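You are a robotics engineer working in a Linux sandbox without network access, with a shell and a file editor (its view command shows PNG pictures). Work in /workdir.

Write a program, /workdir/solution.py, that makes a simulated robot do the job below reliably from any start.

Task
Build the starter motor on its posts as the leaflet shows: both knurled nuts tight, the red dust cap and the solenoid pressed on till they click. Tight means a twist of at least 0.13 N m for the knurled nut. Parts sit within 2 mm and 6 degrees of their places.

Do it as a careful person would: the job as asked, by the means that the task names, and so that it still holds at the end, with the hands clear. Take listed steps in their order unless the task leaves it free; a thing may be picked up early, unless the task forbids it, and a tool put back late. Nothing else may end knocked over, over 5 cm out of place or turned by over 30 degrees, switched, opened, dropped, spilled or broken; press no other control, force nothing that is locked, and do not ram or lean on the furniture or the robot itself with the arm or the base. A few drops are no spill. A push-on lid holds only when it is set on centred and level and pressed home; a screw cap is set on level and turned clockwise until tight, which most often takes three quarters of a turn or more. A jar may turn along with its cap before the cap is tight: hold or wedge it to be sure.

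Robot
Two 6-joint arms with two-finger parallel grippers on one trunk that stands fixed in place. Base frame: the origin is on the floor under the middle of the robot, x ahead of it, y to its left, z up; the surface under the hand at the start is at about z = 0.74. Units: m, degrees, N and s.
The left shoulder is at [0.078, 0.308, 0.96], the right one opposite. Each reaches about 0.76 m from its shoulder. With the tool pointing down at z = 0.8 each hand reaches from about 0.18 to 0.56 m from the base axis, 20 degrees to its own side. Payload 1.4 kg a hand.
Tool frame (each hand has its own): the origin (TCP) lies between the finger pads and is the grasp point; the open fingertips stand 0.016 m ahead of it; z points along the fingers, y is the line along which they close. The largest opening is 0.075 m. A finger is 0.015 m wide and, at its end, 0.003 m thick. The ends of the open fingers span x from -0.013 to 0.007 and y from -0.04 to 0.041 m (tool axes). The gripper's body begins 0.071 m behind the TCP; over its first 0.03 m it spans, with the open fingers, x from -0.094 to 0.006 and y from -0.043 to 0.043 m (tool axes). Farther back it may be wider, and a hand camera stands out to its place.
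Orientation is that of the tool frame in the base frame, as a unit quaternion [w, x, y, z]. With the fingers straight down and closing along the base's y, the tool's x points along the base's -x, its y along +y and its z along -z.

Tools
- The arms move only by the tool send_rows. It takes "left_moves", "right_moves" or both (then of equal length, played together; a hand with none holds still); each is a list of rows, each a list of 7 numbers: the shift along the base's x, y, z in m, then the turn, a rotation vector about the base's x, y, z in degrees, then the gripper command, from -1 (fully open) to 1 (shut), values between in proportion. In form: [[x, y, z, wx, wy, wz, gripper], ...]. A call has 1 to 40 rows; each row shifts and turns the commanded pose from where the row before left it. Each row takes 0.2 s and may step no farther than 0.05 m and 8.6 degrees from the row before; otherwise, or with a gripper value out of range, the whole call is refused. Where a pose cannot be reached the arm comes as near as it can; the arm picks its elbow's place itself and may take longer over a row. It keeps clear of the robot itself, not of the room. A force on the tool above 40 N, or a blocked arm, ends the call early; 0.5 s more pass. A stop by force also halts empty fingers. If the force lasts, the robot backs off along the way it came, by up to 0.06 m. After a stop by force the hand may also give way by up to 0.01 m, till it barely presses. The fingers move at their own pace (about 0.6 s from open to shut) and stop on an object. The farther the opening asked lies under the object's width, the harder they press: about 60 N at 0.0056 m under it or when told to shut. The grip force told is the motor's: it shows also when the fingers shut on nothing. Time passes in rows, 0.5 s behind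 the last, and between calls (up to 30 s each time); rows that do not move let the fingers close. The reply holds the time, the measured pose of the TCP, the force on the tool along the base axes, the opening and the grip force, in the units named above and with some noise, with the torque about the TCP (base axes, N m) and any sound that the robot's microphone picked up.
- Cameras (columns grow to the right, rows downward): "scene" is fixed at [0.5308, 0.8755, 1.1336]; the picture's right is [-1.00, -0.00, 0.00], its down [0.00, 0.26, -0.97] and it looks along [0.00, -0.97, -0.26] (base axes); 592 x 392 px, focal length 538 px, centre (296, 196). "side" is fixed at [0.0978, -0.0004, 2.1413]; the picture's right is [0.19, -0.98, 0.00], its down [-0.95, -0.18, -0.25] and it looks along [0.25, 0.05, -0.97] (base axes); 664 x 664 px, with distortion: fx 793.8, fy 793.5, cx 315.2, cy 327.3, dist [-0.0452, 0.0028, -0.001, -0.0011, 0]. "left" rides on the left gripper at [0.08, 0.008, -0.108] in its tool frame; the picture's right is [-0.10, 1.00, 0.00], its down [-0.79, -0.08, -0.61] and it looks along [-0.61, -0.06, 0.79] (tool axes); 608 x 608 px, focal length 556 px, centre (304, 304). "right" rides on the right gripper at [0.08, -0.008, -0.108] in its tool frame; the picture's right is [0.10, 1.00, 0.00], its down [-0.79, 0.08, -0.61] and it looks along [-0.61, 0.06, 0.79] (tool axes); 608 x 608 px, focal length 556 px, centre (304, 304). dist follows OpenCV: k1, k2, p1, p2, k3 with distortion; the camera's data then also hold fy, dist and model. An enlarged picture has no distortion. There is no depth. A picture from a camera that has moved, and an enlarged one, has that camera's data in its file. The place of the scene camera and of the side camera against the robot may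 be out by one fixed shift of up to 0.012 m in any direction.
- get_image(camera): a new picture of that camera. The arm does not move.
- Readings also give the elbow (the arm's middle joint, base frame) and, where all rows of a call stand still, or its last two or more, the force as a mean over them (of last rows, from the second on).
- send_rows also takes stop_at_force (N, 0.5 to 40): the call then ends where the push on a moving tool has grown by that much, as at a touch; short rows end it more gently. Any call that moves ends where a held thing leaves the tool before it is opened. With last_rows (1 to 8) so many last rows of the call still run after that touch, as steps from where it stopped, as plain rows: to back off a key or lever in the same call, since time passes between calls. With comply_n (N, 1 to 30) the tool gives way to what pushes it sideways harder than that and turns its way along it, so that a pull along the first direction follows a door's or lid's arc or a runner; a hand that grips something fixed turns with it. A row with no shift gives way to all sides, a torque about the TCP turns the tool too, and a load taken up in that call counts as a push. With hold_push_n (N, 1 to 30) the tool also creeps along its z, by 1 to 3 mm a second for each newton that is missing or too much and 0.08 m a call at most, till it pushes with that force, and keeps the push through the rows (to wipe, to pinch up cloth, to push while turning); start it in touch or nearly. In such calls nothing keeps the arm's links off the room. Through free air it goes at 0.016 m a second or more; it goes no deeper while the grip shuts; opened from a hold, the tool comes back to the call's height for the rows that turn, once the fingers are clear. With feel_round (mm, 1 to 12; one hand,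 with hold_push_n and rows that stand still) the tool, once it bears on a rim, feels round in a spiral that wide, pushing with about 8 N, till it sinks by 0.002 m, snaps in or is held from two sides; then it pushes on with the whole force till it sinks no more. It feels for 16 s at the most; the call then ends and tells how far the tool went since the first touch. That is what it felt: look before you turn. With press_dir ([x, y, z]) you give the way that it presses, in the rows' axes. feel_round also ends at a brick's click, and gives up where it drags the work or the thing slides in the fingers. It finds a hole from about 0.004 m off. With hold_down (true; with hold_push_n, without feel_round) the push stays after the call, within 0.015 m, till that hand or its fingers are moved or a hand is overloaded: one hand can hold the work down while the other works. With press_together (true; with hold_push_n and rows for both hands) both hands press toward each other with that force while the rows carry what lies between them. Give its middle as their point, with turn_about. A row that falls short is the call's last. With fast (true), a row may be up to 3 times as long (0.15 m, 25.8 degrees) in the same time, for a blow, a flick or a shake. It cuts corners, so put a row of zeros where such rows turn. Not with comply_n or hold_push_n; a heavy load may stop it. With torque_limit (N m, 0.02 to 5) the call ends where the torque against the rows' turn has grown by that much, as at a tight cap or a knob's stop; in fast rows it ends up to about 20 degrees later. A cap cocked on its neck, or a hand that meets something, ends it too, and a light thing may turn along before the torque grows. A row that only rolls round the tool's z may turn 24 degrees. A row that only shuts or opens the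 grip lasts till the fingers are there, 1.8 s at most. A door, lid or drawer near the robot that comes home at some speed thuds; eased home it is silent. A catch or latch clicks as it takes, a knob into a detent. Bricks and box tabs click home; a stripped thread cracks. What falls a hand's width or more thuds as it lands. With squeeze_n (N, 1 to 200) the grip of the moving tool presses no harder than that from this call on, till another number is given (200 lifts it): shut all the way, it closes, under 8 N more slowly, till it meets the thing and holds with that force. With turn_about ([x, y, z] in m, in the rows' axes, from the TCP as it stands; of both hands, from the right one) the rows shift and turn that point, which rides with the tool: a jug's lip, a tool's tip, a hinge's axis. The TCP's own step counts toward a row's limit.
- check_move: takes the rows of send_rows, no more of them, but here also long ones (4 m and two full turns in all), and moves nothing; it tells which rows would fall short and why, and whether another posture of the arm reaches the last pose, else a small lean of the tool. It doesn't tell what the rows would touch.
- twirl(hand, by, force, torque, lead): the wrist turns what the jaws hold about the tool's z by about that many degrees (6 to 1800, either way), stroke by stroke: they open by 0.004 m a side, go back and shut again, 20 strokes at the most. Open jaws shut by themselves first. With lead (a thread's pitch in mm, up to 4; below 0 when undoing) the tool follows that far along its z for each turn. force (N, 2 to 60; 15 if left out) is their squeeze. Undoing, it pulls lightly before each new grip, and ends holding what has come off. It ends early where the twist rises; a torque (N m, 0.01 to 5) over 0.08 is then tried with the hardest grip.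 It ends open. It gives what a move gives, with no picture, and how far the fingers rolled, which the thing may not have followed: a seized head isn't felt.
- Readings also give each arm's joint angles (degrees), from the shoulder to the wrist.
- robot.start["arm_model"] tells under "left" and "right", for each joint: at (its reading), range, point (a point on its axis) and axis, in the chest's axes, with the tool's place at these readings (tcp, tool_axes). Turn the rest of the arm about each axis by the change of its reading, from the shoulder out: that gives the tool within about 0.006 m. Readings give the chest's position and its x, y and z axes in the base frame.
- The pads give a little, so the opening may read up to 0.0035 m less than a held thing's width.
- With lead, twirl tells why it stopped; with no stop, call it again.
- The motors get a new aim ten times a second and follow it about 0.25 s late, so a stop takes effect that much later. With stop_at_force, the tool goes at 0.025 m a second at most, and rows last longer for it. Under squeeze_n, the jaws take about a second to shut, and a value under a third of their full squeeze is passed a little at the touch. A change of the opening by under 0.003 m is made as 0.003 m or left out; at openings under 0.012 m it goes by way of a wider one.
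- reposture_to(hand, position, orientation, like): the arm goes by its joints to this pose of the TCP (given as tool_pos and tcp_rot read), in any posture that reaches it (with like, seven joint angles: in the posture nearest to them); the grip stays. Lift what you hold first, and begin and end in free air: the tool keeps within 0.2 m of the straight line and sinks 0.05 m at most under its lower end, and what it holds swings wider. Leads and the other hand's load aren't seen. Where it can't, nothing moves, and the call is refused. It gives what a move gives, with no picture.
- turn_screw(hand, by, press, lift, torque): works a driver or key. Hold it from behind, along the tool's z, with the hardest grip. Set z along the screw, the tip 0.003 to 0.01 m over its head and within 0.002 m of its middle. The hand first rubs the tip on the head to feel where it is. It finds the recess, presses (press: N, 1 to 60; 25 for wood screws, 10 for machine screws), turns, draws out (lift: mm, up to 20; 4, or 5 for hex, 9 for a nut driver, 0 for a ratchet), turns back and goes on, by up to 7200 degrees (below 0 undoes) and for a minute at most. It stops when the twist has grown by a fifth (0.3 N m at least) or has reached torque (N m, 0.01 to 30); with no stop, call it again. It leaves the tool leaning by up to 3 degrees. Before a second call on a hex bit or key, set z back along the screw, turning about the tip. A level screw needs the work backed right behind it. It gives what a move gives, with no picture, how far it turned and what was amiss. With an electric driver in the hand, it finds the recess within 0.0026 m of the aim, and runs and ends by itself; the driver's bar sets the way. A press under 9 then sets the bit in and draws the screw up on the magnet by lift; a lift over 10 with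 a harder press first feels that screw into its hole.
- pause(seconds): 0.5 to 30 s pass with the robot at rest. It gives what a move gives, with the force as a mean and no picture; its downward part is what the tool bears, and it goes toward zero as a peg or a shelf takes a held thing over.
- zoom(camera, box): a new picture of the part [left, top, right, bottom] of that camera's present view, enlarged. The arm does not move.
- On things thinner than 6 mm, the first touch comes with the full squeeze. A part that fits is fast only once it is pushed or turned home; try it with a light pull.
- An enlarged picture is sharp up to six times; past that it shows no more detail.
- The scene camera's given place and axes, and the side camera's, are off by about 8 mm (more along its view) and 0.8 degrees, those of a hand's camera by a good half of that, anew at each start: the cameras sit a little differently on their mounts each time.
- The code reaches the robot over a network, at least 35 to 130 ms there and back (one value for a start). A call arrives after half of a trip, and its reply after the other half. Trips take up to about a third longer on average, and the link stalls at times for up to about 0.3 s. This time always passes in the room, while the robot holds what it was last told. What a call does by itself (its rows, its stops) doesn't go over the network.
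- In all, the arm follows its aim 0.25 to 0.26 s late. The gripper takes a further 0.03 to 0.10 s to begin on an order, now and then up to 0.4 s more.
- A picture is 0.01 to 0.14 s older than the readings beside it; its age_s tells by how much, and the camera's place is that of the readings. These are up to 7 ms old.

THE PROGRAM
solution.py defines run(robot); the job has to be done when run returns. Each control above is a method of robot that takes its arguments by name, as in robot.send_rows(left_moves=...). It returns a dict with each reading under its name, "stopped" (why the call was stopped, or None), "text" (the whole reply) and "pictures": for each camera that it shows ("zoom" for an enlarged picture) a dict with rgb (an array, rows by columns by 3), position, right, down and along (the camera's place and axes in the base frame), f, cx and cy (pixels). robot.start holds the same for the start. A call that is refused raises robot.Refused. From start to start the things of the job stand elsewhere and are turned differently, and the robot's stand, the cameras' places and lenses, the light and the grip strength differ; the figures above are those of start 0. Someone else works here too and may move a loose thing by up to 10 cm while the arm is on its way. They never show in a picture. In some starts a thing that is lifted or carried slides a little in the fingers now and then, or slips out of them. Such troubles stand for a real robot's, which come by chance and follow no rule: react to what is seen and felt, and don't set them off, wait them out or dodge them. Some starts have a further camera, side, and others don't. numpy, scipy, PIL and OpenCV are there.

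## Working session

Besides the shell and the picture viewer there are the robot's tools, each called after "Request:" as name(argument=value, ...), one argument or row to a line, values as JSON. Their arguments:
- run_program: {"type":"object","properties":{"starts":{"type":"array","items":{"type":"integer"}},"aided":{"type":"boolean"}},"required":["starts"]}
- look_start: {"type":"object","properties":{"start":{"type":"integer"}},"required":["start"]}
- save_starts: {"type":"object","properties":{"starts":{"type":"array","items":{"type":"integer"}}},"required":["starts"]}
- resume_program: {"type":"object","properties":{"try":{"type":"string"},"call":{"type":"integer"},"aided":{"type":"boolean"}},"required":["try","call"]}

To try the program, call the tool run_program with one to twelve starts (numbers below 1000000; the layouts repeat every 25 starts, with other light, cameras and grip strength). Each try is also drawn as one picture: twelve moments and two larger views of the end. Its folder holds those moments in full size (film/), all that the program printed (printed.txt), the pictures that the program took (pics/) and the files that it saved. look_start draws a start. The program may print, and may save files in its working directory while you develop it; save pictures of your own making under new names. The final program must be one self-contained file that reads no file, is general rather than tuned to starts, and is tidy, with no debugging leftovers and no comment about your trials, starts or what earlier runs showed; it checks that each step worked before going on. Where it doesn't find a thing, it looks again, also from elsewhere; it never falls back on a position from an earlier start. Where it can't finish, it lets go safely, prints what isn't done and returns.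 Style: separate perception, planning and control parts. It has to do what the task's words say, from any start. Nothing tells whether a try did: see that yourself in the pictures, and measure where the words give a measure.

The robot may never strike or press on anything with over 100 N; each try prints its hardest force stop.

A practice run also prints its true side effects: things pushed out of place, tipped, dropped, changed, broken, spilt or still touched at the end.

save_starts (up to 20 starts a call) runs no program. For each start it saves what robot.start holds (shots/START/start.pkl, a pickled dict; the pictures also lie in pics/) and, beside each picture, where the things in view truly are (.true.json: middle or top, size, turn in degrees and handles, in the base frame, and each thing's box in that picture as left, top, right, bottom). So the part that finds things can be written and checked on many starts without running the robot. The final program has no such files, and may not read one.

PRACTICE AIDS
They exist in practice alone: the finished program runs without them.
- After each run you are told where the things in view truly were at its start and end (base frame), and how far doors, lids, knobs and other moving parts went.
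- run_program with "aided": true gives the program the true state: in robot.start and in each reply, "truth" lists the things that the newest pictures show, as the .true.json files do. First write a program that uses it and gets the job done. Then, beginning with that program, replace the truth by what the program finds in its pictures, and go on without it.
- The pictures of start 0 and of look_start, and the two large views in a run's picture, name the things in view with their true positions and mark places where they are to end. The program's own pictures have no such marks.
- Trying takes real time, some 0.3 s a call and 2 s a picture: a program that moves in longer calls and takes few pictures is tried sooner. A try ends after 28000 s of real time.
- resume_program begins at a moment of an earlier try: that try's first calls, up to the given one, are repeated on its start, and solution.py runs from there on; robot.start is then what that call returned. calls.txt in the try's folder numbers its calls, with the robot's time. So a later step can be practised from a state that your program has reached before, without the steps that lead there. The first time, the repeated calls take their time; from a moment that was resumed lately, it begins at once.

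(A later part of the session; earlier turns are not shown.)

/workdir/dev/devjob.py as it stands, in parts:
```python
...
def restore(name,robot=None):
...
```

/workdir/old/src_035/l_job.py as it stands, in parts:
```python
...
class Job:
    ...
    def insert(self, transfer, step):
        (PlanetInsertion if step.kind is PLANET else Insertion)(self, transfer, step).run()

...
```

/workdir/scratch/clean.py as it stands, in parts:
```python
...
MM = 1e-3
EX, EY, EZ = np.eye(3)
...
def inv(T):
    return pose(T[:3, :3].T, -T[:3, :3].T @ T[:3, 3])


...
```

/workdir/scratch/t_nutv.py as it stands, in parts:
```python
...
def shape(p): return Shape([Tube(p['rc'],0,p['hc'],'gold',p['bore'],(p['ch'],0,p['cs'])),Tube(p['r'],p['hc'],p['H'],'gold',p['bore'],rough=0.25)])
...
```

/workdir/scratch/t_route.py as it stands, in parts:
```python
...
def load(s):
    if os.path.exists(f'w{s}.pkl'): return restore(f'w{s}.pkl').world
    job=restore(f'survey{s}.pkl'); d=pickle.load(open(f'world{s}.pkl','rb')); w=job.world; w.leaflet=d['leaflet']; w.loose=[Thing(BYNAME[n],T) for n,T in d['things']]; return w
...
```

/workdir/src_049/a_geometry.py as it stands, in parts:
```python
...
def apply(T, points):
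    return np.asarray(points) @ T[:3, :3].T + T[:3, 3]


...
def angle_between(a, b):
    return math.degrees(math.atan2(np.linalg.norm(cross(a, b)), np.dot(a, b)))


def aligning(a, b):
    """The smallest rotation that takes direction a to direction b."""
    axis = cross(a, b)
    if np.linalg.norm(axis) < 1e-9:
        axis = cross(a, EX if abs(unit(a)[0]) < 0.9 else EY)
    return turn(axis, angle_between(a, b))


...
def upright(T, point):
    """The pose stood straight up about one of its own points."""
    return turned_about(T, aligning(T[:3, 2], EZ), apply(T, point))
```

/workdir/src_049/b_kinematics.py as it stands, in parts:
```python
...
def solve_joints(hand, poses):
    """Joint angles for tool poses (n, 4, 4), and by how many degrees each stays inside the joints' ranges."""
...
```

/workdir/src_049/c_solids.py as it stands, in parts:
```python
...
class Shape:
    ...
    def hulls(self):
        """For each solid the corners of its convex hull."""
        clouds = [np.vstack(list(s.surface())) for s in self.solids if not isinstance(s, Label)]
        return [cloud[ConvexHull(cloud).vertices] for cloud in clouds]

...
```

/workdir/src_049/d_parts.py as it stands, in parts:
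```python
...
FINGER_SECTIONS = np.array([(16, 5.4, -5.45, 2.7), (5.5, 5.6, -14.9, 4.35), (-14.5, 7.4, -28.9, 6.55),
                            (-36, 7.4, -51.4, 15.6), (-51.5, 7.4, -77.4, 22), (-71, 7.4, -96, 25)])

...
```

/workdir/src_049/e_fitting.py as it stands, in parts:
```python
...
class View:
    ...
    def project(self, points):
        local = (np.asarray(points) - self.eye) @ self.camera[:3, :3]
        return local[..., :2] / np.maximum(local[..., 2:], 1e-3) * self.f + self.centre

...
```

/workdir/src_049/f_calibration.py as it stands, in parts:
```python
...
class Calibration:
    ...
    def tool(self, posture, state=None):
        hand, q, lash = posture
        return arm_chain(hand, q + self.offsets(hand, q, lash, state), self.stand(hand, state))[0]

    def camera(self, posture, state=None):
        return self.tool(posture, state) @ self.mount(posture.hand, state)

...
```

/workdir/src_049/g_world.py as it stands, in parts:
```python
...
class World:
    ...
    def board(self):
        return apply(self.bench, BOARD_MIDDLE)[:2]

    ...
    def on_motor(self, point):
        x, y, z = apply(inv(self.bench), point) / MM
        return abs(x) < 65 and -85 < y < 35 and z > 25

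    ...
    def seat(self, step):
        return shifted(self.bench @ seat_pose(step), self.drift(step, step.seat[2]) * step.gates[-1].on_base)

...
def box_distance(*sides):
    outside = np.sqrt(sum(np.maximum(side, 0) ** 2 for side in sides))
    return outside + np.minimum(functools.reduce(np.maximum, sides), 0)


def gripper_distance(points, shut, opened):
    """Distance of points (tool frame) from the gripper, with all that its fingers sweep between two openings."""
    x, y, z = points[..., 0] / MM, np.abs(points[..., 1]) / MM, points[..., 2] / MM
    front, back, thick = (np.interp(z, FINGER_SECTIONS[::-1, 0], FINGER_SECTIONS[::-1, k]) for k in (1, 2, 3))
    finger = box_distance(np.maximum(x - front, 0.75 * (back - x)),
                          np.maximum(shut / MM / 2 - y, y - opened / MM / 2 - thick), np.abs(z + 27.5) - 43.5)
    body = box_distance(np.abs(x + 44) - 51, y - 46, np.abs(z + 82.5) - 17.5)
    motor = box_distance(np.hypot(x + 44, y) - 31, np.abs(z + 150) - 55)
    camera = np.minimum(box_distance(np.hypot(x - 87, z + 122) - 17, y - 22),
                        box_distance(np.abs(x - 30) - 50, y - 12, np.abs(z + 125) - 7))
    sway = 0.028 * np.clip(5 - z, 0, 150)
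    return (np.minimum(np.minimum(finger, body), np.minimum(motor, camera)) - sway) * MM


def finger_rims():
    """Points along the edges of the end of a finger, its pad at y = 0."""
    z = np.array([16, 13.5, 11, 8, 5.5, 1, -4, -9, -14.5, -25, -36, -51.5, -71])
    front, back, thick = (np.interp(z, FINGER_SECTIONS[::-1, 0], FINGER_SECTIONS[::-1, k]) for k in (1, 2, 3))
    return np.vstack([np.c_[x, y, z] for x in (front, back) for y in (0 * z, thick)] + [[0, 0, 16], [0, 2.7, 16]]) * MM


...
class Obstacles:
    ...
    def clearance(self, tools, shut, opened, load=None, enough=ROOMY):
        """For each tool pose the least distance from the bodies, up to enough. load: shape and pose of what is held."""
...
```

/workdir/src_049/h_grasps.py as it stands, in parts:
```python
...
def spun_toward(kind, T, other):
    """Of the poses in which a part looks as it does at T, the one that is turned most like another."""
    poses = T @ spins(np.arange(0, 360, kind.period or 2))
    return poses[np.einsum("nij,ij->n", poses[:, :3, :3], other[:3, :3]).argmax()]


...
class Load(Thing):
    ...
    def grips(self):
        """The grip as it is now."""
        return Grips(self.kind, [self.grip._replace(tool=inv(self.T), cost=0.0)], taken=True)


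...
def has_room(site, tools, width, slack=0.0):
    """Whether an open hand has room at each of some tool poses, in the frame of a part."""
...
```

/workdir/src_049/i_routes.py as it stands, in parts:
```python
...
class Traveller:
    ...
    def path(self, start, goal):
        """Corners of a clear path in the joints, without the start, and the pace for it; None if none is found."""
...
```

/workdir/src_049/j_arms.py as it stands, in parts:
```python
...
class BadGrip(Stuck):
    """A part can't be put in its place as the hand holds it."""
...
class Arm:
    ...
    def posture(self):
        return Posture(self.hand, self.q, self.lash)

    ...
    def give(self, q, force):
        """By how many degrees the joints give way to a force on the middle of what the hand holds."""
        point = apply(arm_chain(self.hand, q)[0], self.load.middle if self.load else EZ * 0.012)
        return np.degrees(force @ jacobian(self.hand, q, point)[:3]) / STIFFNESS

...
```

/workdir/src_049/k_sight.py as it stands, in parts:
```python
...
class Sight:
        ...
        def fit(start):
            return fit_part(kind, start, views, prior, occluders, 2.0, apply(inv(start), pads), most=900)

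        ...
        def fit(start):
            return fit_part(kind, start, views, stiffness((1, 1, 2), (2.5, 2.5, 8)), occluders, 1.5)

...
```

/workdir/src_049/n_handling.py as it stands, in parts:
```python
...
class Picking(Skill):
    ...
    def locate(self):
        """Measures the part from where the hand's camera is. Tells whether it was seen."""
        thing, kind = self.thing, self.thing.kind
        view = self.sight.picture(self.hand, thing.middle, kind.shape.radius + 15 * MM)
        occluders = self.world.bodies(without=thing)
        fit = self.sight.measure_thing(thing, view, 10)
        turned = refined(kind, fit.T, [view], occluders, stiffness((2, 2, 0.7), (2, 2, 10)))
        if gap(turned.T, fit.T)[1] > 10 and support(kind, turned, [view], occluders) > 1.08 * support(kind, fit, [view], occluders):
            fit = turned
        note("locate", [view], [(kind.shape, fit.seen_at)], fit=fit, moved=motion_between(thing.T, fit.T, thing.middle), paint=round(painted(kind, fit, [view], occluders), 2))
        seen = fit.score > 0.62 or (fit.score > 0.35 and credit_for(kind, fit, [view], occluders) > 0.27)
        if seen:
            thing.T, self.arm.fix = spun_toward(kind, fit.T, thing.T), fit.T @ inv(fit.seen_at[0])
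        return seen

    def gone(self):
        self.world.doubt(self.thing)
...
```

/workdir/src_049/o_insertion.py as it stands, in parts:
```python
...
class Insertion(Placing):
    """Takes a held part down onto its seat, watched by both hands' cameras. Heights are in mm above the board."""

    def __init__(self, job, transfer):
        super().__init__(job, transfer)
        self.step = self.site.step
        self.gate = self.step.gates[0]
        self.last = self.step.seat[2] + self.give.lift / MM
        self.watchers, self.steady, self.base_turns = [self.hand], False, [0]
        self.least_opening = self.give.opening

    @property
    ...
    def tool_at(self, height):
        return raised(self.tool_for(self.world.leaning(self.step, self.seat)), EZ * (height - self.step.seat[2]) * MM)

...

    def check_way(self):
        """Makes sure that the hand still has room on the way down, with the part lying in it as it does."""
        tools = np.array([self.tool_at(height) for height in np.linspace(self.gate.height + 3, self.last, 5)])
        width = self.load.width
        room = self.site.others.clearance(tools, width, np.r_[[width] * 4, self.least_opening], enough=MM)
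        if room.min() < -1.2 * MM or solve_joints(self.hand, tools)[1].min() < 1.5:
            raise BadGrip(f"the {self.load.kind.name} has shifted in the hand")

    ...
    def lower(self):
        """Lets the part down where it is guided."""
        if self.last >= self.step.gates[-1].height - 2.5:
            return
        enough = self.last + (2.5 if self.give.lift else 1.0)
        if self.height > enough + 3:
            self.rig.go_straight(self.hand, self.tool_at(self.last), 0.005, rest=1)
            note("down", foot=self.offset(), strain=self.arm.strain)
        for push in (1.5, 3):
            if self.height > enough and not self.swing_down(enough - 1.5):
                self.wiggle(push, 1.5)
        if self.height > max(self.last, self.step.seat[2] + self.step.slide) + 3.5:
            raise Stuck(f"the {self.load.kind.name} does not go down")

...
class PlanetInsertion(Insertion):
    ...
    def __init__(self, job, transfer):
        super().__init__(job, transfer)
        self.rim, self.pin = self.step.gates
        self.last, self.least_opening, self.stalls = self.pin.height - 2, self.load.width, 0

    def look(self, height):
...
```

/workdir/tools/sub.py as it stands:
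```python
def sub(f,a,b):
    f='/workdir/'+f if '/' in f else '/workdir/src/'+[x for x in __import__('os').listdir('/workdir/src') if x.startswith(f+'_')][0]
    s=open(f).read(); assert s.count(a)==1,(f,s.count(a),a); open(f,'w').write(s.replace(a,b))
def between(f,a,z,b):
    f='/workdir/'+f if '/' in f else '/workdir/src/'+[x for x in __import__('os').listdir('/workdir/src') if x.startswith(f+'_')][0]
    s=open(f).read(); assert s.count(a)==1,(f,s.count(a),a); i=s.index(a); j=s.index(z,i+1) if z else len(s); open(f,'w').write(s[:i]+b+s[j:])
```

```bash
cd /workdir && grep -n "def upright" -A5 src/*.py && python3 - <<'EOF'
import sys; sys.path.insert(0,'tools')
from sub import *
sub('n','''            thing.T, self.arm.fix = spun_toward(kind, fit.T, thing.T), fit.T @ inv(fit.seen_at[0])
''','''            thing.T, self.arm.fix = spun_toward(kind, fit.T, thing.T), fit.T @ inv(fit.seen_at[0])
            if kind.stands and angle_between(thing.T[:3, 2], EZ) < 3 and not self.world.on_motor(thing.middle):
                thing.T = upright(thing.T, EZ * self.site.grips.contact[self.take.index])
''')
between('o','''    def check_way(self):
        """Makes sure''','    def align','''    def has_room(self):
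        """Whether the hand has room on the way down, with the part lying in it as it does."""
        tools = np.array([self.tool_at(height) for height in np.linspace(self.gate.height + 3, self.last, 5)])
        width = self.load.width
        room = self.site.others.clearance(tools, width, np.r_[[width] * 4, self.least_opening], enough=MM)
        return room.min() > -1.2 * MM and solve_joints(self.hand, tools)[1].min() > 1.5

    def check_way(self):
        """Makes sure that the hand has room, by letting the part go sooner if need be."""
        while not self.has_room():
            if self.last >= self.highest:
                raise BadGrip(f"the {self.load.kind.name} has shifted in the hand")
            self.last = min(self.last + 3, self.highest)

''')
sub('o','''        self.last = self.step.seat[2] + self.give.lift / MM
''','''        self.last, self.highest = self.step.seat[2] + self.give.lift / MM, self.step.seat[2] + self.step.slide
''')
sub('o','''        self.last, self.least_opening, self.stalls = self.pin.height - 2, self.load.width, 0
''','''        self.last, self.highest = self.pin.height - 2, 0
        self.least_opening, self.stalls = self.load.width, 0
''')
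sub('o','''        enough = self.last + (2.5 if self.give.lift else 1.0)''','''        enough = self.last + (2.5 if self.last > self.step.seat[2] else 1.0)''')
sub('o','''        if self.height > max(self.last, self.step.seat[2] + self.step.slide) + 3.5:''','''        if self.height > self.highest + 3.5:''')
sub('o','''    """Takes a held part down onto its seat, watched by both hands' cameras. Heights are in mm above the board."""''','''    """Takes a held part down onto its seat, watched by both hands' cameras.

    Heights are those of the part's foot, in mm above the board. It is let go at last, which may be raised up to highest."""''')
EOF
awk '$1>=131 && $1<=235' runs/049_start65/notes.txt | grep -vE "lifted|miss miss" | cut -c1-170 | head -90
```

```text
src/a_geometry.py:104:def upright(T, point):
src/a_geometry.py-105-    """The pose stood straight up about one of its own points."""
src/a_geometry.py-106-    return turned_about(T, aligning(T[:3, 2], EZ), apply(T, point))
131 330.2 swing foot [ 1.33  3.45 41.11] strain [-0.17  0.94  0.06  1.31  0.43 -0.22]
132 335.0 wiggle foot [ 1.06  1.44 39.44] strain [-0.23 -0.45  0.32  0.31  0.08  0.17]
133 338.3 after score [0.   0.76] n [  0 215] moved [-0.63  0.07  0.61  0.09  0.23  0.08] anchors [0.79 0.73] paint 0.86
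134 338.3 == kind planet gear hand left cost 5.1 tilt -20.0 lift 0.01 direct True
135 355.9 locate score [0.75] n [220] moved [-0.3  -0.51  0.24  0.03 -0.18 -4.93] paint 0.77
136 359.6 touch before -0.23139565678997887 error -0.2768281262490735 strain [-0.09  0.47  0.13 -0.32 -0.29 -0.04]
137 368.1 at grip miss [ 0.27 -0.27  0.62  0.41 -1.16  0.1 ]
138 370.1 shut width 0.0139 miss [ 0.95 -1.63  1.72  0.32 -1.23 -0.07]
141 397.9 load score [0.74 0.77] n [168 167] anchors [0.8  0.78] moved [-0.02  0.06 -0.38  0.82  0.06 -2.87]
142 397.9 TROUBLE trouble the planet gear lies too deep in the hand
143 401.8 == kind planet gear hand left cost 1.1 tilt -20.0 lift 0.0 direct False
144 415.8 set over 1.5355858595610394 strain [ 0.06  0.74 -0.11 -0.75  0.13 -0.13]
145 417.9 == kind planet gear hand left cost 4.5 tilt -15.0 lift 0.01 direct True
146 425.2 locate score [0.87] n [214] moved [ 0.47 -0.4   0.4   0.23  0.53 23.48] paint 0.79
147 429.1 touch before -0.974680395541716 error -1.118883884374311 strain [-0.08  0.54  0.16 -0.29 -0.01 -0.05]
148 435.1 at grip miss [-0.17  0.03  0.02 -0.33  0.17 -0.48]
149 437.1 shut width 0.0146 miss [ 0.87  0.22 -0.4  -0.34 -0.12 -0.47]
152 453.5 load score [0.73 0.82] n [180 184] anchors [0.79 0.79] moved [ 0.08 -0.32 -0.49 -0.09 -0.08 -0.27]
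154 459.8 load score [0.75 0.58] n [181 177] anchors [0.79 0.79] moved [-0.02  0.05 -0.11  0.48  0.01 -0.  ]
156 462.0 swing foot [ 0.19  0.89 74.72] strain [-0.05  0.31  0.19 -0.04 -0.24 -0.15]
157 463.0 swing foot [-0.68  1.69 72.31] strain [-0.03  0.51 -0.36  0.3  -0.21 -0.14]
158 463.0 load score [0.72 0.42] n [180 176] anchors [0.78 0.79] moved [ 0.06 -0.14 -0.22 -0.87 -0.03 -0.15]
160 467.6 load score [0.65 0.52] n [183 177] anchors [0.78 0.78] moved [-0.   -0.32 -0.   -2.55 -0.04 -0.55]
162 473.5 load score [0.67 0.46] n [184 180] anchors [0.78 0.79] moved [-0.04 -0.01  0.07 -0.18  0.09 -0.15]
164 478.4 swing foot [ 1.78 -1.23 71.79] strain [-0.05  0.64  0.27  0.01 -0.01  0.22]
165 478.4 load score [0.66 0.29] n [183 180] anchors [0.79 0.78] moved [ 0.01  0.06 -0.11  0.67 -0.11 -0.06]
167 484.0 load score [0.68 0.33] n [184 181] anchors [0.81 0.79] moved [-0.01 -0.13  0.11 -0.57  0.06 -0.02]
169 486.8 load score [0.66 0.24] n [185 179] anchors [0.8  0.78] moved [ 0.   -0.04 -0.11 -0.88 -0.15 -0.32]
171 488.3 swing foot [-0.02  0.12 68.42] strain [-0.1  -0.05  0.64 -0.47  0.    0.07]
172 489.3 swing foot [ 1.04 -0.42 67.55] strain [-0.11  0.27  0.43  0.02 -0.07  0.05]
173 490.2 swing foot [ 0.11  0.28 66.68] strain [-0.11  0.11  0.69 -0.38 -0.09  0.06]
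174 490.2 load score [0.64 0.15] n [176 147] anchors [0.79 0.78] moved [ 0.06 -0.21 -0.25 -1.14  0.18 -0.3 ]
175 490.2 caught? foot [ 0.11  0.07 66.81] tilt 1.920950549330981 last 67.5
176 492.4 load score [0.64 0.23] n [185 181] anchors [0.8  0.78] moved [-0.02  0.03  0.11  0.23  0.21  0.03]
178 494.2 load score [0.67 0.18] n [186 181] anchors [0.82 0.8 ] moved [-0.06  0.06 -0.01  0.31  0.08 -0.01]
180 495.8 swing foot [ 1.37 -0.71 73.3 ] strain [-0.07  0.73 -0.38  0.4  -0.12  0.1 ]
181 495.8 load score [0.65 0.18] n [187 181] anchors [0.81 0.79] moved [ 0.03 -0.07 -0.36  0.2   0.08 -0.07]
183 500.4 load score [0.66 0.19] n [188 192] anchors [0.81 0.8 ] moved [ 0.1  -0.26 -0.99 -0.27  0.03 -0.09]
185 501.9 swing foot [-1.47  0.77 68.09] strain [-0.1   0.66 -1.02  0.46 -0.19  0.1 ]
186 501.9 load score [0.72 0.18] n [157  57] anchors [0.81 0.78] moved [ -0.54   0.95   5.94 -15.83   0.16  -1.93]
187 501.9 caught? foot [-2.04 -0.08 74.51] tilt 15.501969864875575 last 71.33833380961468
188 504.1 load score [0.7  0.15] n [132  58] anchors [0.82 0.77] moved [ 0.    0.05 -0.43  1.49  0.19  0.17]
189 504.1 TROUBLE trouble the planet gear lies too deep in the hand
190 507.4 == kind planet gear hand left cost 1.5 tilt -15.0 lift 0.0 direct False
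191 523.6 set over 5.471793219449794 strain [ 0.01  0.9   0.16 -1.69  0.64  0.11]
192 525.7 == kind planet gear hand left cost 5.5 tilt -20.0 lift 0.01 direct True
193 539.1 locate score [0.86] n [218] moved [-0.56 -0.2   0.36  0.34  0.49 -2.22] paint 0.8
194 543.0 touch before -0.39729712208802503 error -0.54706841156138 strain [ 0.01  0.61  0.11 -0.53 -0.16 -0.09]
195 548.5 at grip miss [ 0.35 -0.05  0.07 -0.93 -0.19  0.32]
196 550.4 shut width 0.0146 miss [ 0.27 -0.15  0.2  -0.91 -0.09  0.25]
199 563.6 load score [0.71 0.75] n [184 180] anchors [0.8  0.78] moved [ 0.12  0.17 -0.55  0.43  0.07 -1.71]
201 567.8 load score [0.71 0.69] n [185 178] anchors [0.79 0.79] moved [ 0.01  0.07 -0.29  0.16 -0.16 -0.2 ]
203 569.3 swing foot [ 0.38 -0.34 73.24] strain [ 0.04  0.23 -0.29  0.09 -0.03  0.15]
204 570.2 swing foot [-0.52 -0.25 70.61] strain [ 0.03 -0.02 -0.24  0.01 -0.02  0.13]
205 571.2 load score [0.74 0.73] n [185 176] anchors [0.79 0.79] moved [-0.    0.02  0.05  0.32  0.03 -0.02]
207 573.9 load score [0.72 0.73] n [185 173] anchors [0.79 0.79] moved [ 0.02 -0.03  0.01 -0.27 -0.08 -0.13]
209 575.4 swing foot [-0.73 -0.07 68.87] strain [ 0.07  0.22 -0.09  0.02  0.06  0.17]
210 576.4 swing foot [-0.26 -0.01 68.37] strain [ 0.1   0.25 -0.06  0.14  0.11  0.17]
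211 577.4 swing foot [-0.5  -0.04 68.11] strain [ 0.05  0.36 -0.09  0.15  0.08  0.2 ]
212 578.3 swing foot [ 0.05 -0.16 67.07] strain [ 0.06  0.3  -0.06  0.34  0.12  0.18]
213 578.3 load score [0.77 0.8 ] n [174 137] anchors [0.79 0.79] moved [-0.04  0.04  0.08  0.42  0.23  0.07]
214 578.3 caught? foot [-0.01 -0.19 67.87] tilt 0.7552676755390092 last 68.124646195
215 581.8 after score [0.79 0.82] n [213 113] moved [ 0.44 -0.47  0.14  0.47 -0.29 12.51] anchors [0.73 0.76] paint 0.86
216 581.8 == kind planet gear hand left cost 6.8 tilt -30.0 lift 0.01 direct True
217 602.0 locate score [0.87] n [184] moved [-0.55 -0.64  0.23 -0.13  1.68  1.6 ] paint 0.84
218 605.9 touch before -0.5813650255105385 error -0.6402467841529758 strain [-0.05  0.64 -0.47  0.07 -0.14 -0.12]
219 614.6 at grip miss [-0.09 -1.75  2.01 -0.15 -0.29  0.21]
220 616.6 shut width 0.0146 miss [-0.3  -1.08  1.85  0.07 -0.3   0.2 ]
223 637.8 load score [0.75 0.83] n [174 172] anchors [0.81 0.77] moved [-0.23 -0.58 -1.17 -0.95  0.3   2.11]
224 637.8 TROUBLE trouble the planet gear lies too deep in the hand
225 641.5 == kind planet gear hand left cost 1.1 tilt -30.0 lift 0.0 direct False
226 657.5 set over 1.143781309557057 strain [-0.27  0.62 -0.01 -0.44 -0.57  0.04]
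227 659.6 == kind planet gear hand left cost 5.1 tilt -15.0 lift 0.01 direct True
228 666.1 locate score [0.87] n [217] moved [ 0.63 -0.86  0.42  0.18  0.57  0.6 ] paint 0.82
229 670.0 touch before -1.0010905699519013 error -1.2509552833031012 strain [-0.01  0.51 -0.14 -0.53  0.05 -0.12]
230 676.0 at grip miss [-0.49 -0.05  0.08  0.31  0.23  0.39]
231 678.0 shut width 0.0143 miss [-0.29 -0.14  0.36  0.22  0.25  0.6 ]
234 695.0 load score [0.77 0.86] n [167 161] anchors [0.79 0.77] moved [-0.09  0.17 -0.51  0.91 -1.77 14.08]
```

```bash
cd /workdir && python3 - <<'EOF'
import cv2,numpy as np
ims=[]
for n in (152,160,169,176):
    im=cv2.imread(f'runs/049_start65/n/{n}_load.jpg'); h=im.shape[0]
    ims.append(np.vstack([cv2.resize(im[h//2-110:h//2+70,k*h+h//2-90:k*h+h//2+90],(450,450),interpolation=cv2.INTER_CUBIC) for k in (0,1)]))
cv2.imwrite('scratch/o.png',np.hstack(ims))
EOF
```

```text
(no output)
```

View /workdir/scratch/o.png

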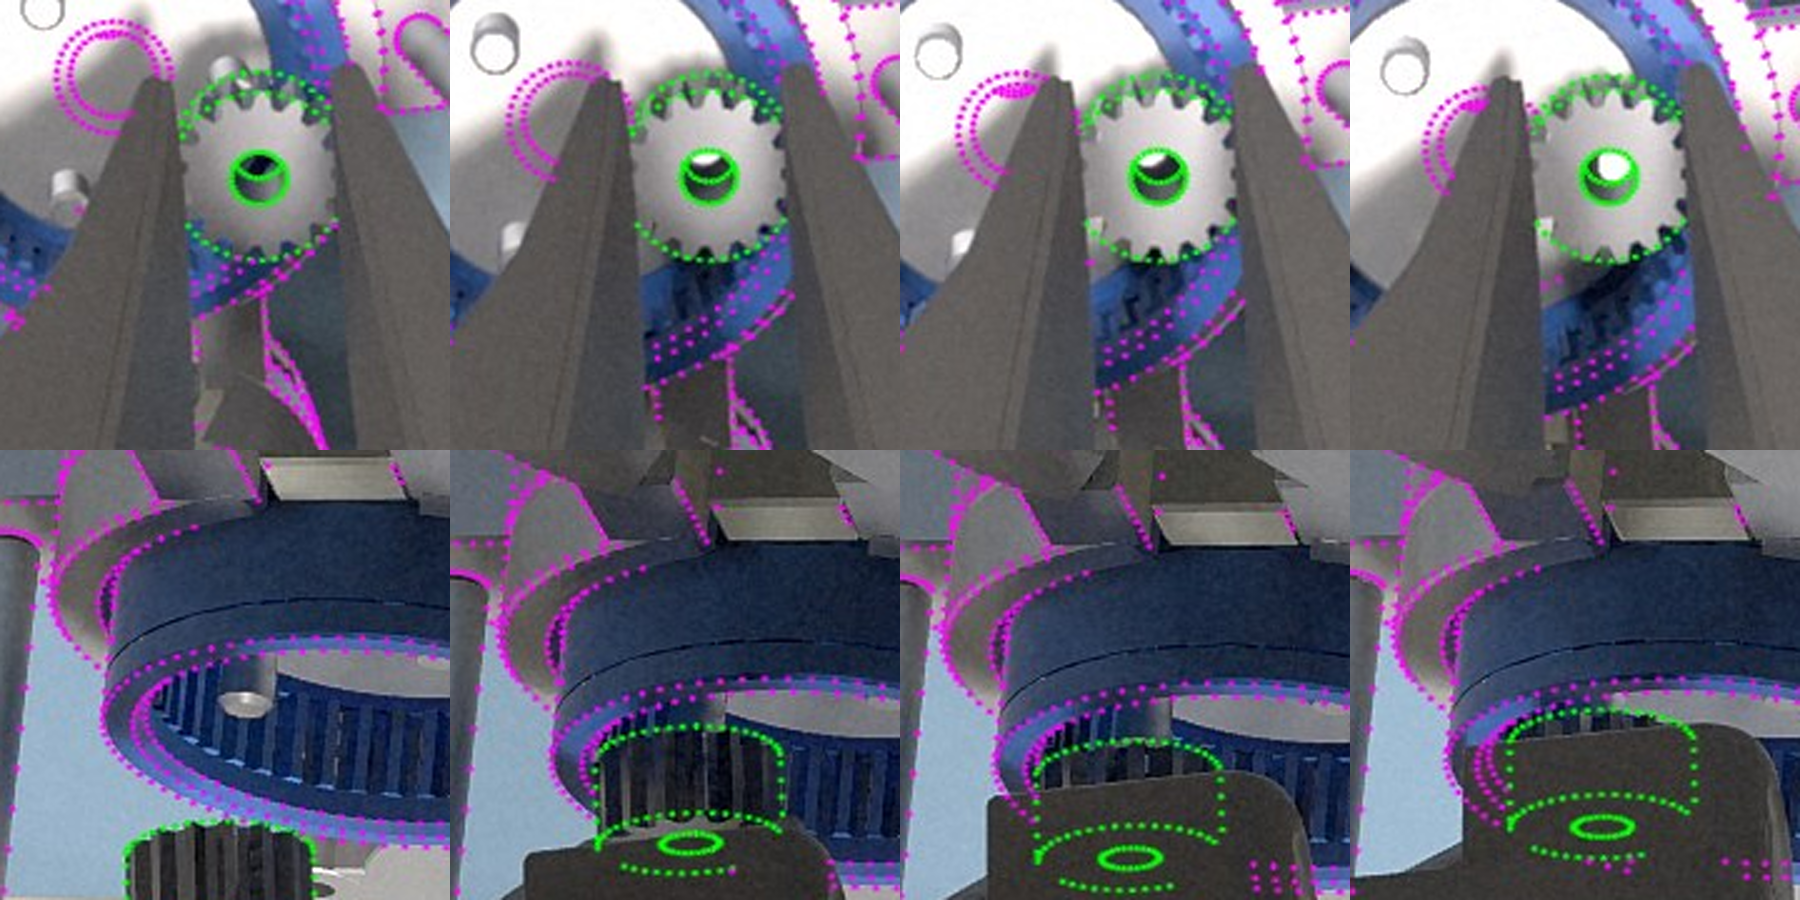

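```bash
cd /workdir/scratch && cat > t_65.py <<'EOF'
from t_route import *
ims=[]
for n in ('160','176'):
    job=restore('/workdir/runs/049_start65/n/%s.pkl'%n); v=job.saved['views'][1]
    im=np.ascontiguousarray(v.rgb[:,:,::-1]); im=(255*(im/255.)**.6).astype(np.uint8)
    for k,(sh,T) in enumerate(v.hands):
        for pts in sh.hulls():
            P=apply(T,pts); P=P[(P-v.eye)@v.camera[:3,2]>0.01]
            if len(P)>2: cv2.polylines(im,[cv2.convexHull(v.project(P).clip(-9000,9000).astype(np.int32))],True,(0,255,0) if k<3 else (0,0,255),1)
    ims.append(im); print(v.posture.hand, job.rig.arms[v.posture.hand].width, (inv(job.rig.tool('left'))@v.camera)[:3,3]/MM, v.f)
    print((v.camera[:3,3]/MM).round(), job.rig.arms['right'].q.round(1))
cv2.imwrite('o.png',np.hstack(ims))
EOF
python3 t_65.py
```

```text
right 0.0751 [-340.31  -89.4  -239.76] 1833.1
[ 393. -284.  976.] [  9.2   9.6 105.9  40.6  50.3 -56.8]
right 0.0751 [-328.18  -80.55 -258.47] 1829.2
[ 392. -283.  975.] [  9.4   9.6 106.1  40.5  50.3 -56.9]
```

View /workdir/scratch/o.png

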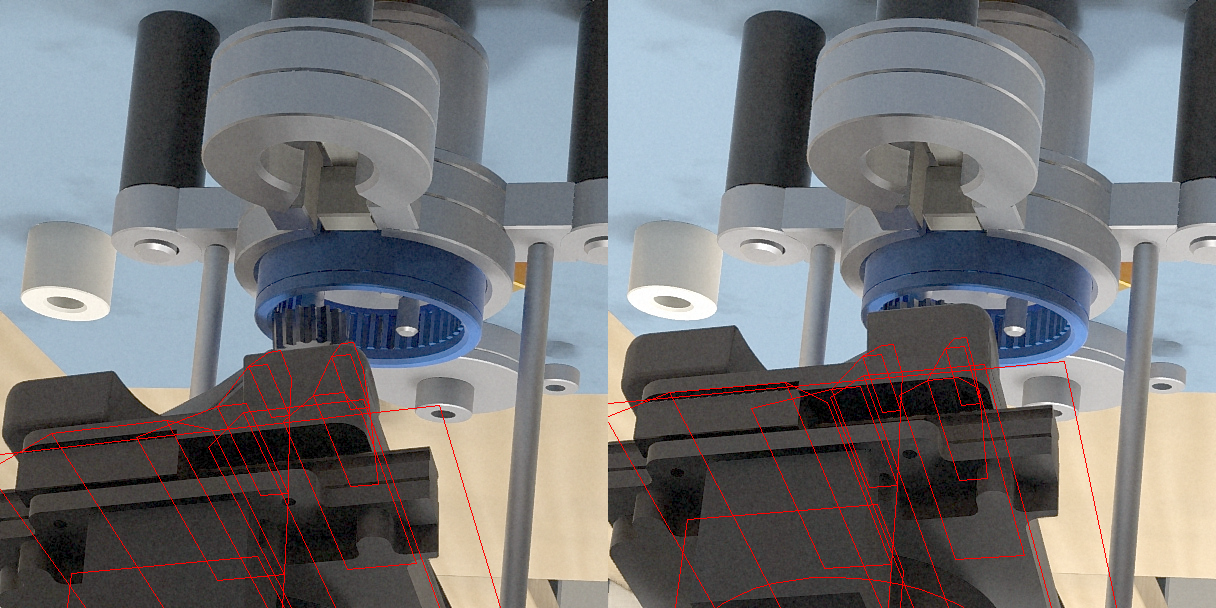

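```bash
cd /workdir && grep -n "FINGER_SECTIONS\|FINGERS\b" src/*.py | cut -c1-170; cat scratch/t_route.py; cat scratch/sv_a.txt | cut -c1-200
```

```text
src/d_parts.py:8:FINGER_SECTIONS = np.array([(16, 5.4, -5.45, 2.7), (5.5, 5.6, -14.9, 4.35), (-14.5, 7.4, -28.9, 6.55),
src/d_parts.py:15:                for z, front, back, thick in FINGER_SECTIONS]
src/d_parts.py:19:FINGERS = {side: finger_shape(side) for side in (-1, 1)}
src/d_parts.py:28:    return [(FINGERS[side], tool @ pose(p=EY * side * width / 2)) for side in (-1, 1)] + [(GRIPPER_BODY, tool)]
src/f_calibration.py:117:    return Shape([solid.placed(pose(p=EY * side * width / 2)) for side in (-1, 1) for solid in FINGERS[side].solids[:4]])
src/g_world.py:146:    front, back, thick = (np.interp(z, FINGER_SECTIONS[::-1, 0], FINGER_SECTIONS[::-1, k]) for k in (1, 2, 3))
src/g_world.py:160:    front, back, thick = (np.interp(z, FINGER_SECTIONS[::-1, 0], FINGER_SECTIONS[::-1, k]) for k in (1, 2, 3))
src/h_grasps.py:83:        front, back = (np.interp(z, FINGER_SECTIONS[::-1, 0], FINGER_SECTIONS[::-1, k]) for k in (1, 2))
"""plans all steps on surveyed worlds: t_route.py S[:kind] ..."""
import sys; sys.path.insert(0,'/workdir/dev')
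import os; os.chdir('/workdir/scratch')
from devjob import *
def load(s):
    if os.path.exists(f'w{s}.pkl'): return restore(f'w{s}.pkl').world
    job=restore(f'survey{s}.pkl'); d=pickle.load(open(f'world{s}.pkl','rb')); w=job.world; w.leaflet=d['leaflet']; w.loose=[Thing(BYNAME[n],T) for n,T in d['things']]; return w
def upto(w,kind):
    for st in STEPS:
        if st.kind is kind: return st,next(t for t in w.loose if t.kind is kind)
        w.loose.remove(next(t for t in w.loose if t.kind is st.kind)); w.built.append(Thing(st.kind,seat_pose(st)))
if __name__=='__main__':
  for s in sys.argv[1:]:
    s,_,only=s.partition(':'); w=load(int(s)); out=[]; t00=time.time()
    for st in STEPS:
        th=next((t for t in w.loose if t.kind is st.kind),None); t0=time.time()
        if th is not None:
            txt=st.kind.name.split()[-1 if st.kind in(CARRIER,FRAME,BRACKET,NUT,PLUNGER,SPRING,FORK,CAP) else 0][:5]+'(%d,%d t%.0f):'%(*th.middle[:2]/MM,angle_between(th.T[:3,2],EZ)); n=0
            while n<5 and only in st.kind.name:
                tr,cost=next_transfer(Site(Setting(w,th),th.T),st); n+=1
                if not tr:
                    tr=awkward_move(w,th,st)
                    if not tr: txt+='NONE'; break
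                    r=tr.target.thing; r.T=come_to_rest(w,r.kind,tr.target.T); txt+='[%s %s%.1f to %s t%.0f]*'%(r.kind.name,tr.hand[0],tr.cost,(r.middle[:2]/MM).round(),angle_between(r.T[:3,2],EZ)); continue
                txt+='%s%.1f'%(tr.hand[0],tr.cost)+'*'*(tr.source.grips is not grips_of(st.kind))
                if tr.target.step: break
                th.T=come_to_rest(w,th.kind,tr.target.T); txt+='>'
            if n and (n>1+(st.kind is PLANET) or not tr or tr.cost>4+2*(st.kind is PLANET) or only or '*' in txt): out.append(txt+' %.0fs'%(time.time()-t0))
            w.loose.remove(th)
        w.built.append(Thing(st.kind,seat_pose(st)))
    import resource; print(resource.getrusage(0).ru_maxrss//1000,"MB",end=" "); print(s,(w.bench[:2,3]/MM).round(),'%.0fs'%(time.time()-t00),' | '.join(out),flush=True)
049_start50/find060.pkl 1 missing [] doubt [] hunch [] 27s
049_start50/find060.pkl 2 missing [] doubt [] hunch [] 27s
     []
049_start52/find062.pkl 1 missing [] doubt [('planet carrier', 0.6)] hunch [] 28s
049_start52/find062.pkl 2 missing [] doubt [] hunch [] 33s
     [('planet carrier', array([ 620., -160.,  772.]), 0.6)]
049_start59/find065.pkl 1 missing [] doubt [('planet gear', 0.58)] hunch [] 30s
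049_start59/find065.pkl 2 missing [] doubt [] hunch [] 32s
     [('planet gear', array([ 249., -169.,  743.]), 0.58)]
049_start65/find053.pkl 1 missing [] doubt [] hunch [] 26s
049_start65/find053.pkl 2 missing [] doubt [] hunch [] 26s
     []
049_start70/find063.pkl 1 missing ['field frame'] doubt [] hunch [('field frame', array([569., 268., 777.]))] 31s
049_start70/find063.pkl 2 missing [] doubt [] hunch [] 37s
```

```bash
cd /workdir && rm -rf src_050pre && cp -r src src_050pre && python3 - <<'EOF'
import sys; sys.path.insert(0,'tools')
from sub import *
sub('d','''(-51.5, 7.4, -77.4, 22), (-71, 7.4, -96, 25)])''','''(-51.5, 7.4, -77.4, 22), (-56, 7.4, -95, 23.5), (-71, 7.4, -96, 25)])''')
EOF
cd scratch && python3 t_65.py; ls w*.pkl | tr '\n' ' '
```

```text
right 0.0751 [-340.31  -89.4  -239.76] 1833.1
[ 393. -284.  976.] [  9.2   9.6 105.9  40.6  50.3 -56.8]
right 0.0751 [-328.18  -80.55 -258.47] 1829.2
[ 392. -283.  975.] [  9.4   9.6 106.1  40.5  50.3 -56.9]
w11.pkl w12.pkl w16.pkl w17.pkl w18.pkl w19.pkl w20.pkl w21.pkl w23.pkl w8.pkl world0.pkl world1.pkl world10.pkl world14.pkl world15.pkl world2.pkl world3.pkl world4.pkl world5.pkl world6.pkl world7.pkl world9.pkl 
```

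View /workdir/scratch/o.png

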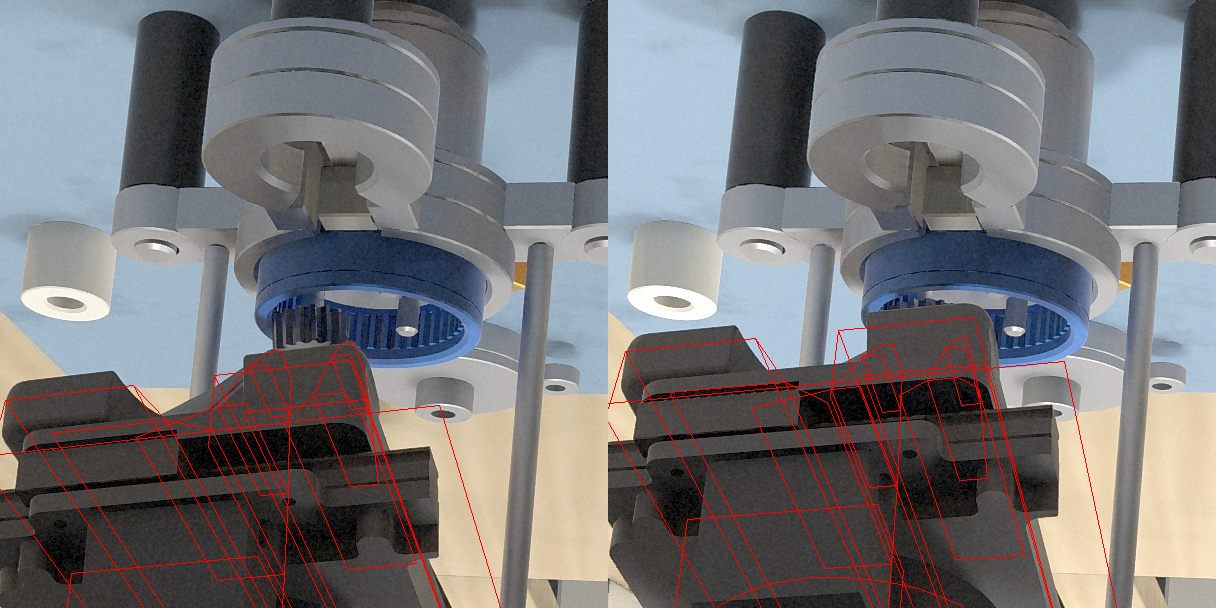

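```bash
cd /workdir && python3 - <<'EOF'
import sys; sys.path.insert(0,'tools')
from sub import *
sub('d','''(-51.5, 7.4, -77.4, 22), (-56, 7.4, -95, 23.5),''','''(-51.5, 7.4, -77.4, 22), (-54.5, 7.4, -95, 23),''')
sub('g','''    finger = box_distance(np.maximum(x - front, 0.75 * (back - x)),
                          np.maximum(shut / MM / 2 - y, y - opened / MM / 2 - thick), np.abs(z + 27.5) - 43.5)
''','''    inner, outer = shut / MM / 2 - y, y - opened / MM / 2
    finger = np.minimum(box_distance(np.maximum(x - front, 0.75 * (back - x)), np.maximum(inner, outer - thick), np.abs(z + 27.5) - 43.5),
                        box_distance(np.abs(x + 80) - 15, np.maximum(inner, outer - 23), np.abs(z + 63) - 8.5))
''')
sub('g','''-25, -36, -51.5, -71])''','''-25, -36, -54.5, -71])''')
EOF
cd scratch; sed "s|sys.path.insert(0,'/workdir/dev')|sys.path.insert(0,'/workdir/dev'); sys.path.insert(0,'/workdir/src_050pre'); import p_job; print(p_job.__file__)|" t_route.py > t_route_old.py
L="0 1 2 3 4 5 6 7 8 9 10 11 12 14 15 16 17 18 19 20 21 23"
nohup python3 t_route.py $L > r_new.txt 2>&1 &
sleep 570; cat r_new.txt | cut -c1-420; grep -c . sv_a.txt
```

```text
201 MB 0 [479.  10.] 42s pinio(492,-342 t90):r5.5 7s | fork(687,-175 t0):r1.9>r3.1 4s | ring(322,230 t0):l4.2 1s | frame(719,211 t90):l2.7>r1.6 6s | solen(583,0 t90):r2.7>r2.0 6s
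226 MB 1 [419.   4.] 44s fork(550,217 t0):l1.8>l2.6 6s | plane(604,-180 t90):r4.0>l4.7>r4.4 11s
226 MB 2 [436.  51.] 37s pinio(488,-282 t90):r4.3 1s | plane(576,-95 t0):r6.2 0s | frame(634,294 t15):l1.5>l0.7 7s
227 MB 3 [432. 152.] 37s sprin(631,229 t90):l2.7* 3s
227 MB 4 [414.  55.] 70s frame(530,301 t180):l1.2>[solenoid l2.2 to [349. 205.] t90]*r1.1>r3.6>r2.1 32s | cap(423,-263 t180):r2.8>r1.8 7s | solen(349,205 t90):l3.0>r1.0 7s
232 MB 5 [436.   2.] 67s fork(573,20 t0):r6.6* 9s | plane(571,147 t0):[field frame l1.0 to [372. 197.] t0]*l6.5 17s | sprin(622,-17 t90):[return spring r5.3 to [341. 107.] t90]*l2.3* 13s
233 MB 6 [430. 109.] 43s fork(601,145 t0):l3.3*>l2.5 11s | carri(474,-213 t76):r4.3 2s | solen(583,-224 t90):r1.8>r1.4 6s
233 MB 7 [383.   6.] 40s solen(585,-207 t85):r5.5* 5s
233 MB 8 [428.  52.] 39s fork(579,59 t0):l3.4>l2.5 4s | frame(493,342 t13):l1.5>l0.7 11s
233 MB 9 [423.  52.] 47s plane(582,-12 t0):[field frame l1.0 to [ 461. -114.] t0]*l8.8*>l4.2 19s | plung(264,-200 t90):r2.8>r1.7 2s
233 MB 10 [466.  53.] 35s frame(696,122 t90):l2.4>r3.1 5s
233 MB 11 [430. -45.] 36s frame(623,198 t15):l1.6>r0.8 11s
72
```

```bash
cd /workdir/scratch; ps aux | grep -E "t_route|t_sv" | grep -v grep | cut -c1-150; cat r_new.txt | tail -n +13 | cut -c1-420; grep -vE "^     \[\]" sv_a.txt | cut -c1-230 | tail -n +13
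```

```text
233 MB 12 [427.  56.] 45s fork(599,102 t0):l2.1>l2.6 4s | cap(284,37 t0):r2.5>l1.7 7s | solen(631,-191 t90):r1.8>r1.0 5s
233 MB 14 [430. 104.] 62s fork(540,77 t0):l2.9>l2.5 7s | ring(635,273 t0):l2.0>l2.5 3s | frame(597,193 t180):[brush plate l2.0 to [425. 314.] t0]*l1.2>l3.8>r1.8 27s | nut(277,-84 t180):r4.1>r2.3 4s
233 MB 15 [480. 108.] 37s fork(689,324 t0):l1.9>l2.7 4s | plane(349,-211 t0):l7.3 1s | frame(709,132 t90):l3.7>r2.3>l1.0 8s | solen(639,-60 t90):r1.8>r2.0 4s
233 MB 16 [379. 107.] 62s fork(569,152 t15):l2.0>l2.6 7s | frame(522,331 t0):l1.2>l0.6 31s
233 MB 17 [376. 104.] 36s nut(223,205 t180):r3.7>l3.2>r1.9 9s
233 MB 18 [379.  11.] 33s fork(581,-8 t23):r2.7>l2.6 4s | plane(463,-178 t0):r6.1 1s
233 MB 19 [417.  56.] 41s fork(558,36 t0):r2.7>r3.1 5s | frame(559,114 t0):l1.1>l0.8 11s | solen(566,-277 t90):r4.2 1s
233 MB 20 [365.  50.] 36s fork(558,-38 t27):l4.1*>l2.4 8s | plane(317,-298 t0):r6.1 1s
233 MB 21 [368. -44.] 34s fork(568,77 t25):l2.6>l2.6 5s | ring(252,-110 t0):l1.7>l3.2 5s
233 MB 23 [321.  58.] 87s ring(197,284 t0):l2.6* 10s | sprin(338,40 t0):NONE 55s
     [('field frame', array([573., 253., 786.]), 0.77)]
049_start71/find065.pkl 1 missing [] doubt [] hunch [] 29s
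049_start71/find065.pkl 2 missing [] doubt [] hunch [] 29s
049_start76/find063.pkl 1 missing [] doubt [] hunch [] 29s
049_start76/find063.pkl 2 missing [] doubt [] hunch [] 29s
049_start78/find059.pkl 1 missing [] doubt [] hunch [] 28s
049_start78/find059.pkl 2 missing [] doubt [] hunch [] 28s
049_start79/find059.pkl 1 missing [] doubt [('dust cap', 0.72)] hunch [] 29s
049_start79/find059.pkl 2 missing [] doubt [] hunch [] 30s
     [('dust cap', array([ 421., -264.,  747.]), 0.72)]
049_start81/find065.pkl 1 missing [] doubt [('field frame', 0.49)] hunch [] 30s
049_start81/find065.pkl 2 missing [] doubt [] hunch [] 38s
     [('field frame', array([271., 324., 784.]), 0.49)]
049_start84/find054.pkl 1 missing [] doubt [] hunch [] 28s
049_start84/find054.pkl 2 missing [] doubt [] hunch [] 28s
049_start86/find056.pkl 1 missing [] doubt [] hunch [] 31s
049_start86/find056.pkl 2 missing [] doubt [] hunch [] 31s
045_start56/find064.pkl 1 missing [] doubt [('planet carrier', 0.57)] hunch [] 31s
045_start56/find064.pkl 2 missing [] doubt [] hunch [] 36s
     [('planet carrier', array([ 474., -214.,  752.]), 0.57)]
045_start58/find062.pkl 1 missing [] doubt [] hunch [] 33s
045_start58/find062.pkl 2 missing [] doubt [] hunch [] 33s
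045_start61/find056.pkl 1 missing [] doubt [] hunch [] 29s
045_start61/find056.pkl 2 missing [] doubt [] hunch [] 29s
045_start63/find075.pkl 1 missing [] doubt [('field frame', 0.32), ('shift fork', 0.38)] hunch [] 34s
045_start63/find075.pkl 2 missing [] doubt [] hunch [] 45s
     [('field frame', array([625., 330., 786.]), 0.85), ('shift fork', array([284.,  56., 754.]), 0.38)]
045_start64/find064.pkl 1 missing [] doubt [('knurled nut', 0.76)] hunch [] 33s
045_start64/find064.pkl 2 missing [] doubt [] hunch [] 36s
     [('knurled nut', array([279., -83., 744.]), 0.76)]
045_start66/find055.pkl 1 missing [] doubt [] hunch [] 29s
045_start66/find055.pkl 2 missing [] doubt [] hunch [] 29s
045_start67/find057.pkl 1 missing [] doubt [] hunch [] 30s
045_start67/find057.pkl 2 missing [] doubt [] hunch [] 30s
045_start68/find064.pkl 1 missing ['solenoid'] doubt [('shift fork', 0.4)] hunch [] 33s
045_start68/find064.pkl 2 missing [] doubt [] hunch [] 51s
     [('solenoid', array([540., -98., 773.]), 0.84), ('shift fork', array([581., -10., 752.]), 0.82)]
045_start69/find062.pkl 1 missing [] doubt [('planet carrier', 0.49)] hunch [] 33s
045_start69/find062.pkl 2 missing [] doubt [] hunch [] 39s
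     [('planet carrier', array([633., 188., 774.]), 0.49)]
045_start72/find062.pkl 1 missing [] doubt [('field frame', 0.8)] hunch [] 31s
045_start72/find062.pkl 2 missing [] doubt [] hunch [] 37s
     [('field frame', array([654., 360., 769.]), 0.8)]
045_start73/find063.pkl 1 missing ['field frame'] doubt [('solenoid plunger', 0.53)] hunch [('field frame', array([501., 337., 782.]))] 31s
045_start73/find063.pkl 2 missing [] doubt [] hunch [] 39s
     [('field frame', array([523., 356., 772.]), 0.77), ('solenoid plunger', array([215., 164., 777.]), 0.53)]
045_start74/find068.pkl 1 missing ['solenoid'] doubt [] hunch [('solenoid', array([ 652., -210.,  772.]))] 37s
045_start74/find068.pkl 2 missing [] doubt [] hunch [] 46s
     [('solenoid', array([ 650., -197.,  772.]), 0.81)]
```

```bash
cd /workdir; diff -r src src_050pre -x __pycache__ | head -40; diff -rq src src_049 -x __pycache__; cmp solution.py solution_046.py && echo "solution.py is the clean 046 build"
```

```text
diff -r -x __pycache__ src/d_parts.py src_050pre/d_parts.py
9c9
<                             (-36, 7.4, -51.4, 15.6), (-51.5, 7.4, -77.4, 22), (-54.5, 7.4, -95, 23), (-71, 7.4, -96, 25)])
---
>                             (-36, 7.4, -51.4, 15.6), (-51.5, 7.4, -77.4, 22), (-71, 7.4, -96, 25)])
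diff -r -x __pycache__ src/g_world.py src_050pre/g_world.py
147,149c147,148
<     inner, outer = shut / MM / 2 - y, y - opened / MM / 2
<     finger = np.minimum(box_distance(np.maximum(x - front, 0.75 * (back - x)), np.maximum(inner, outer - thick), np.abs(z + 27.5) - 43.5),
<                         box_distance(np.abs(x + 80) - 15, np.maximum(inner, outer - 23), np.abs(z + 63) - 8.5))
---
>     finger = box_distance(np.maximum(x - front, 0.75 * (back - x)),
>                           np.maximum(shut / MM / 2 - y, y - opened / MM / 2 - thick), np.abs(z + 27.5) - 43.5)
160c159
<     z = np.array([16, 13.5, 11, 8, 5.5, 1, -4, -9, -14.5, -25, -36, -54.5, -71])
---
>     z = np.array([16, 13.5, 11, 8, 5.5, 1, -4, -9, -14.5, -25, -36, -51.5, -71])
Files src/d_parts.py and src_049/d_parts.py differ
Files src/g_world.py and src_049/g_world.py differ
Files src/l_survey.py and src_049/l_survey.py differ
Files src/mm_scout.py and src_049/mm_scout.py differ
Files src/n_handling.py and src_049/n_handling.py differ
Files src/o_insertion.py and src_049/o_insertion.py differ
solution.py is the clean 046 build
```

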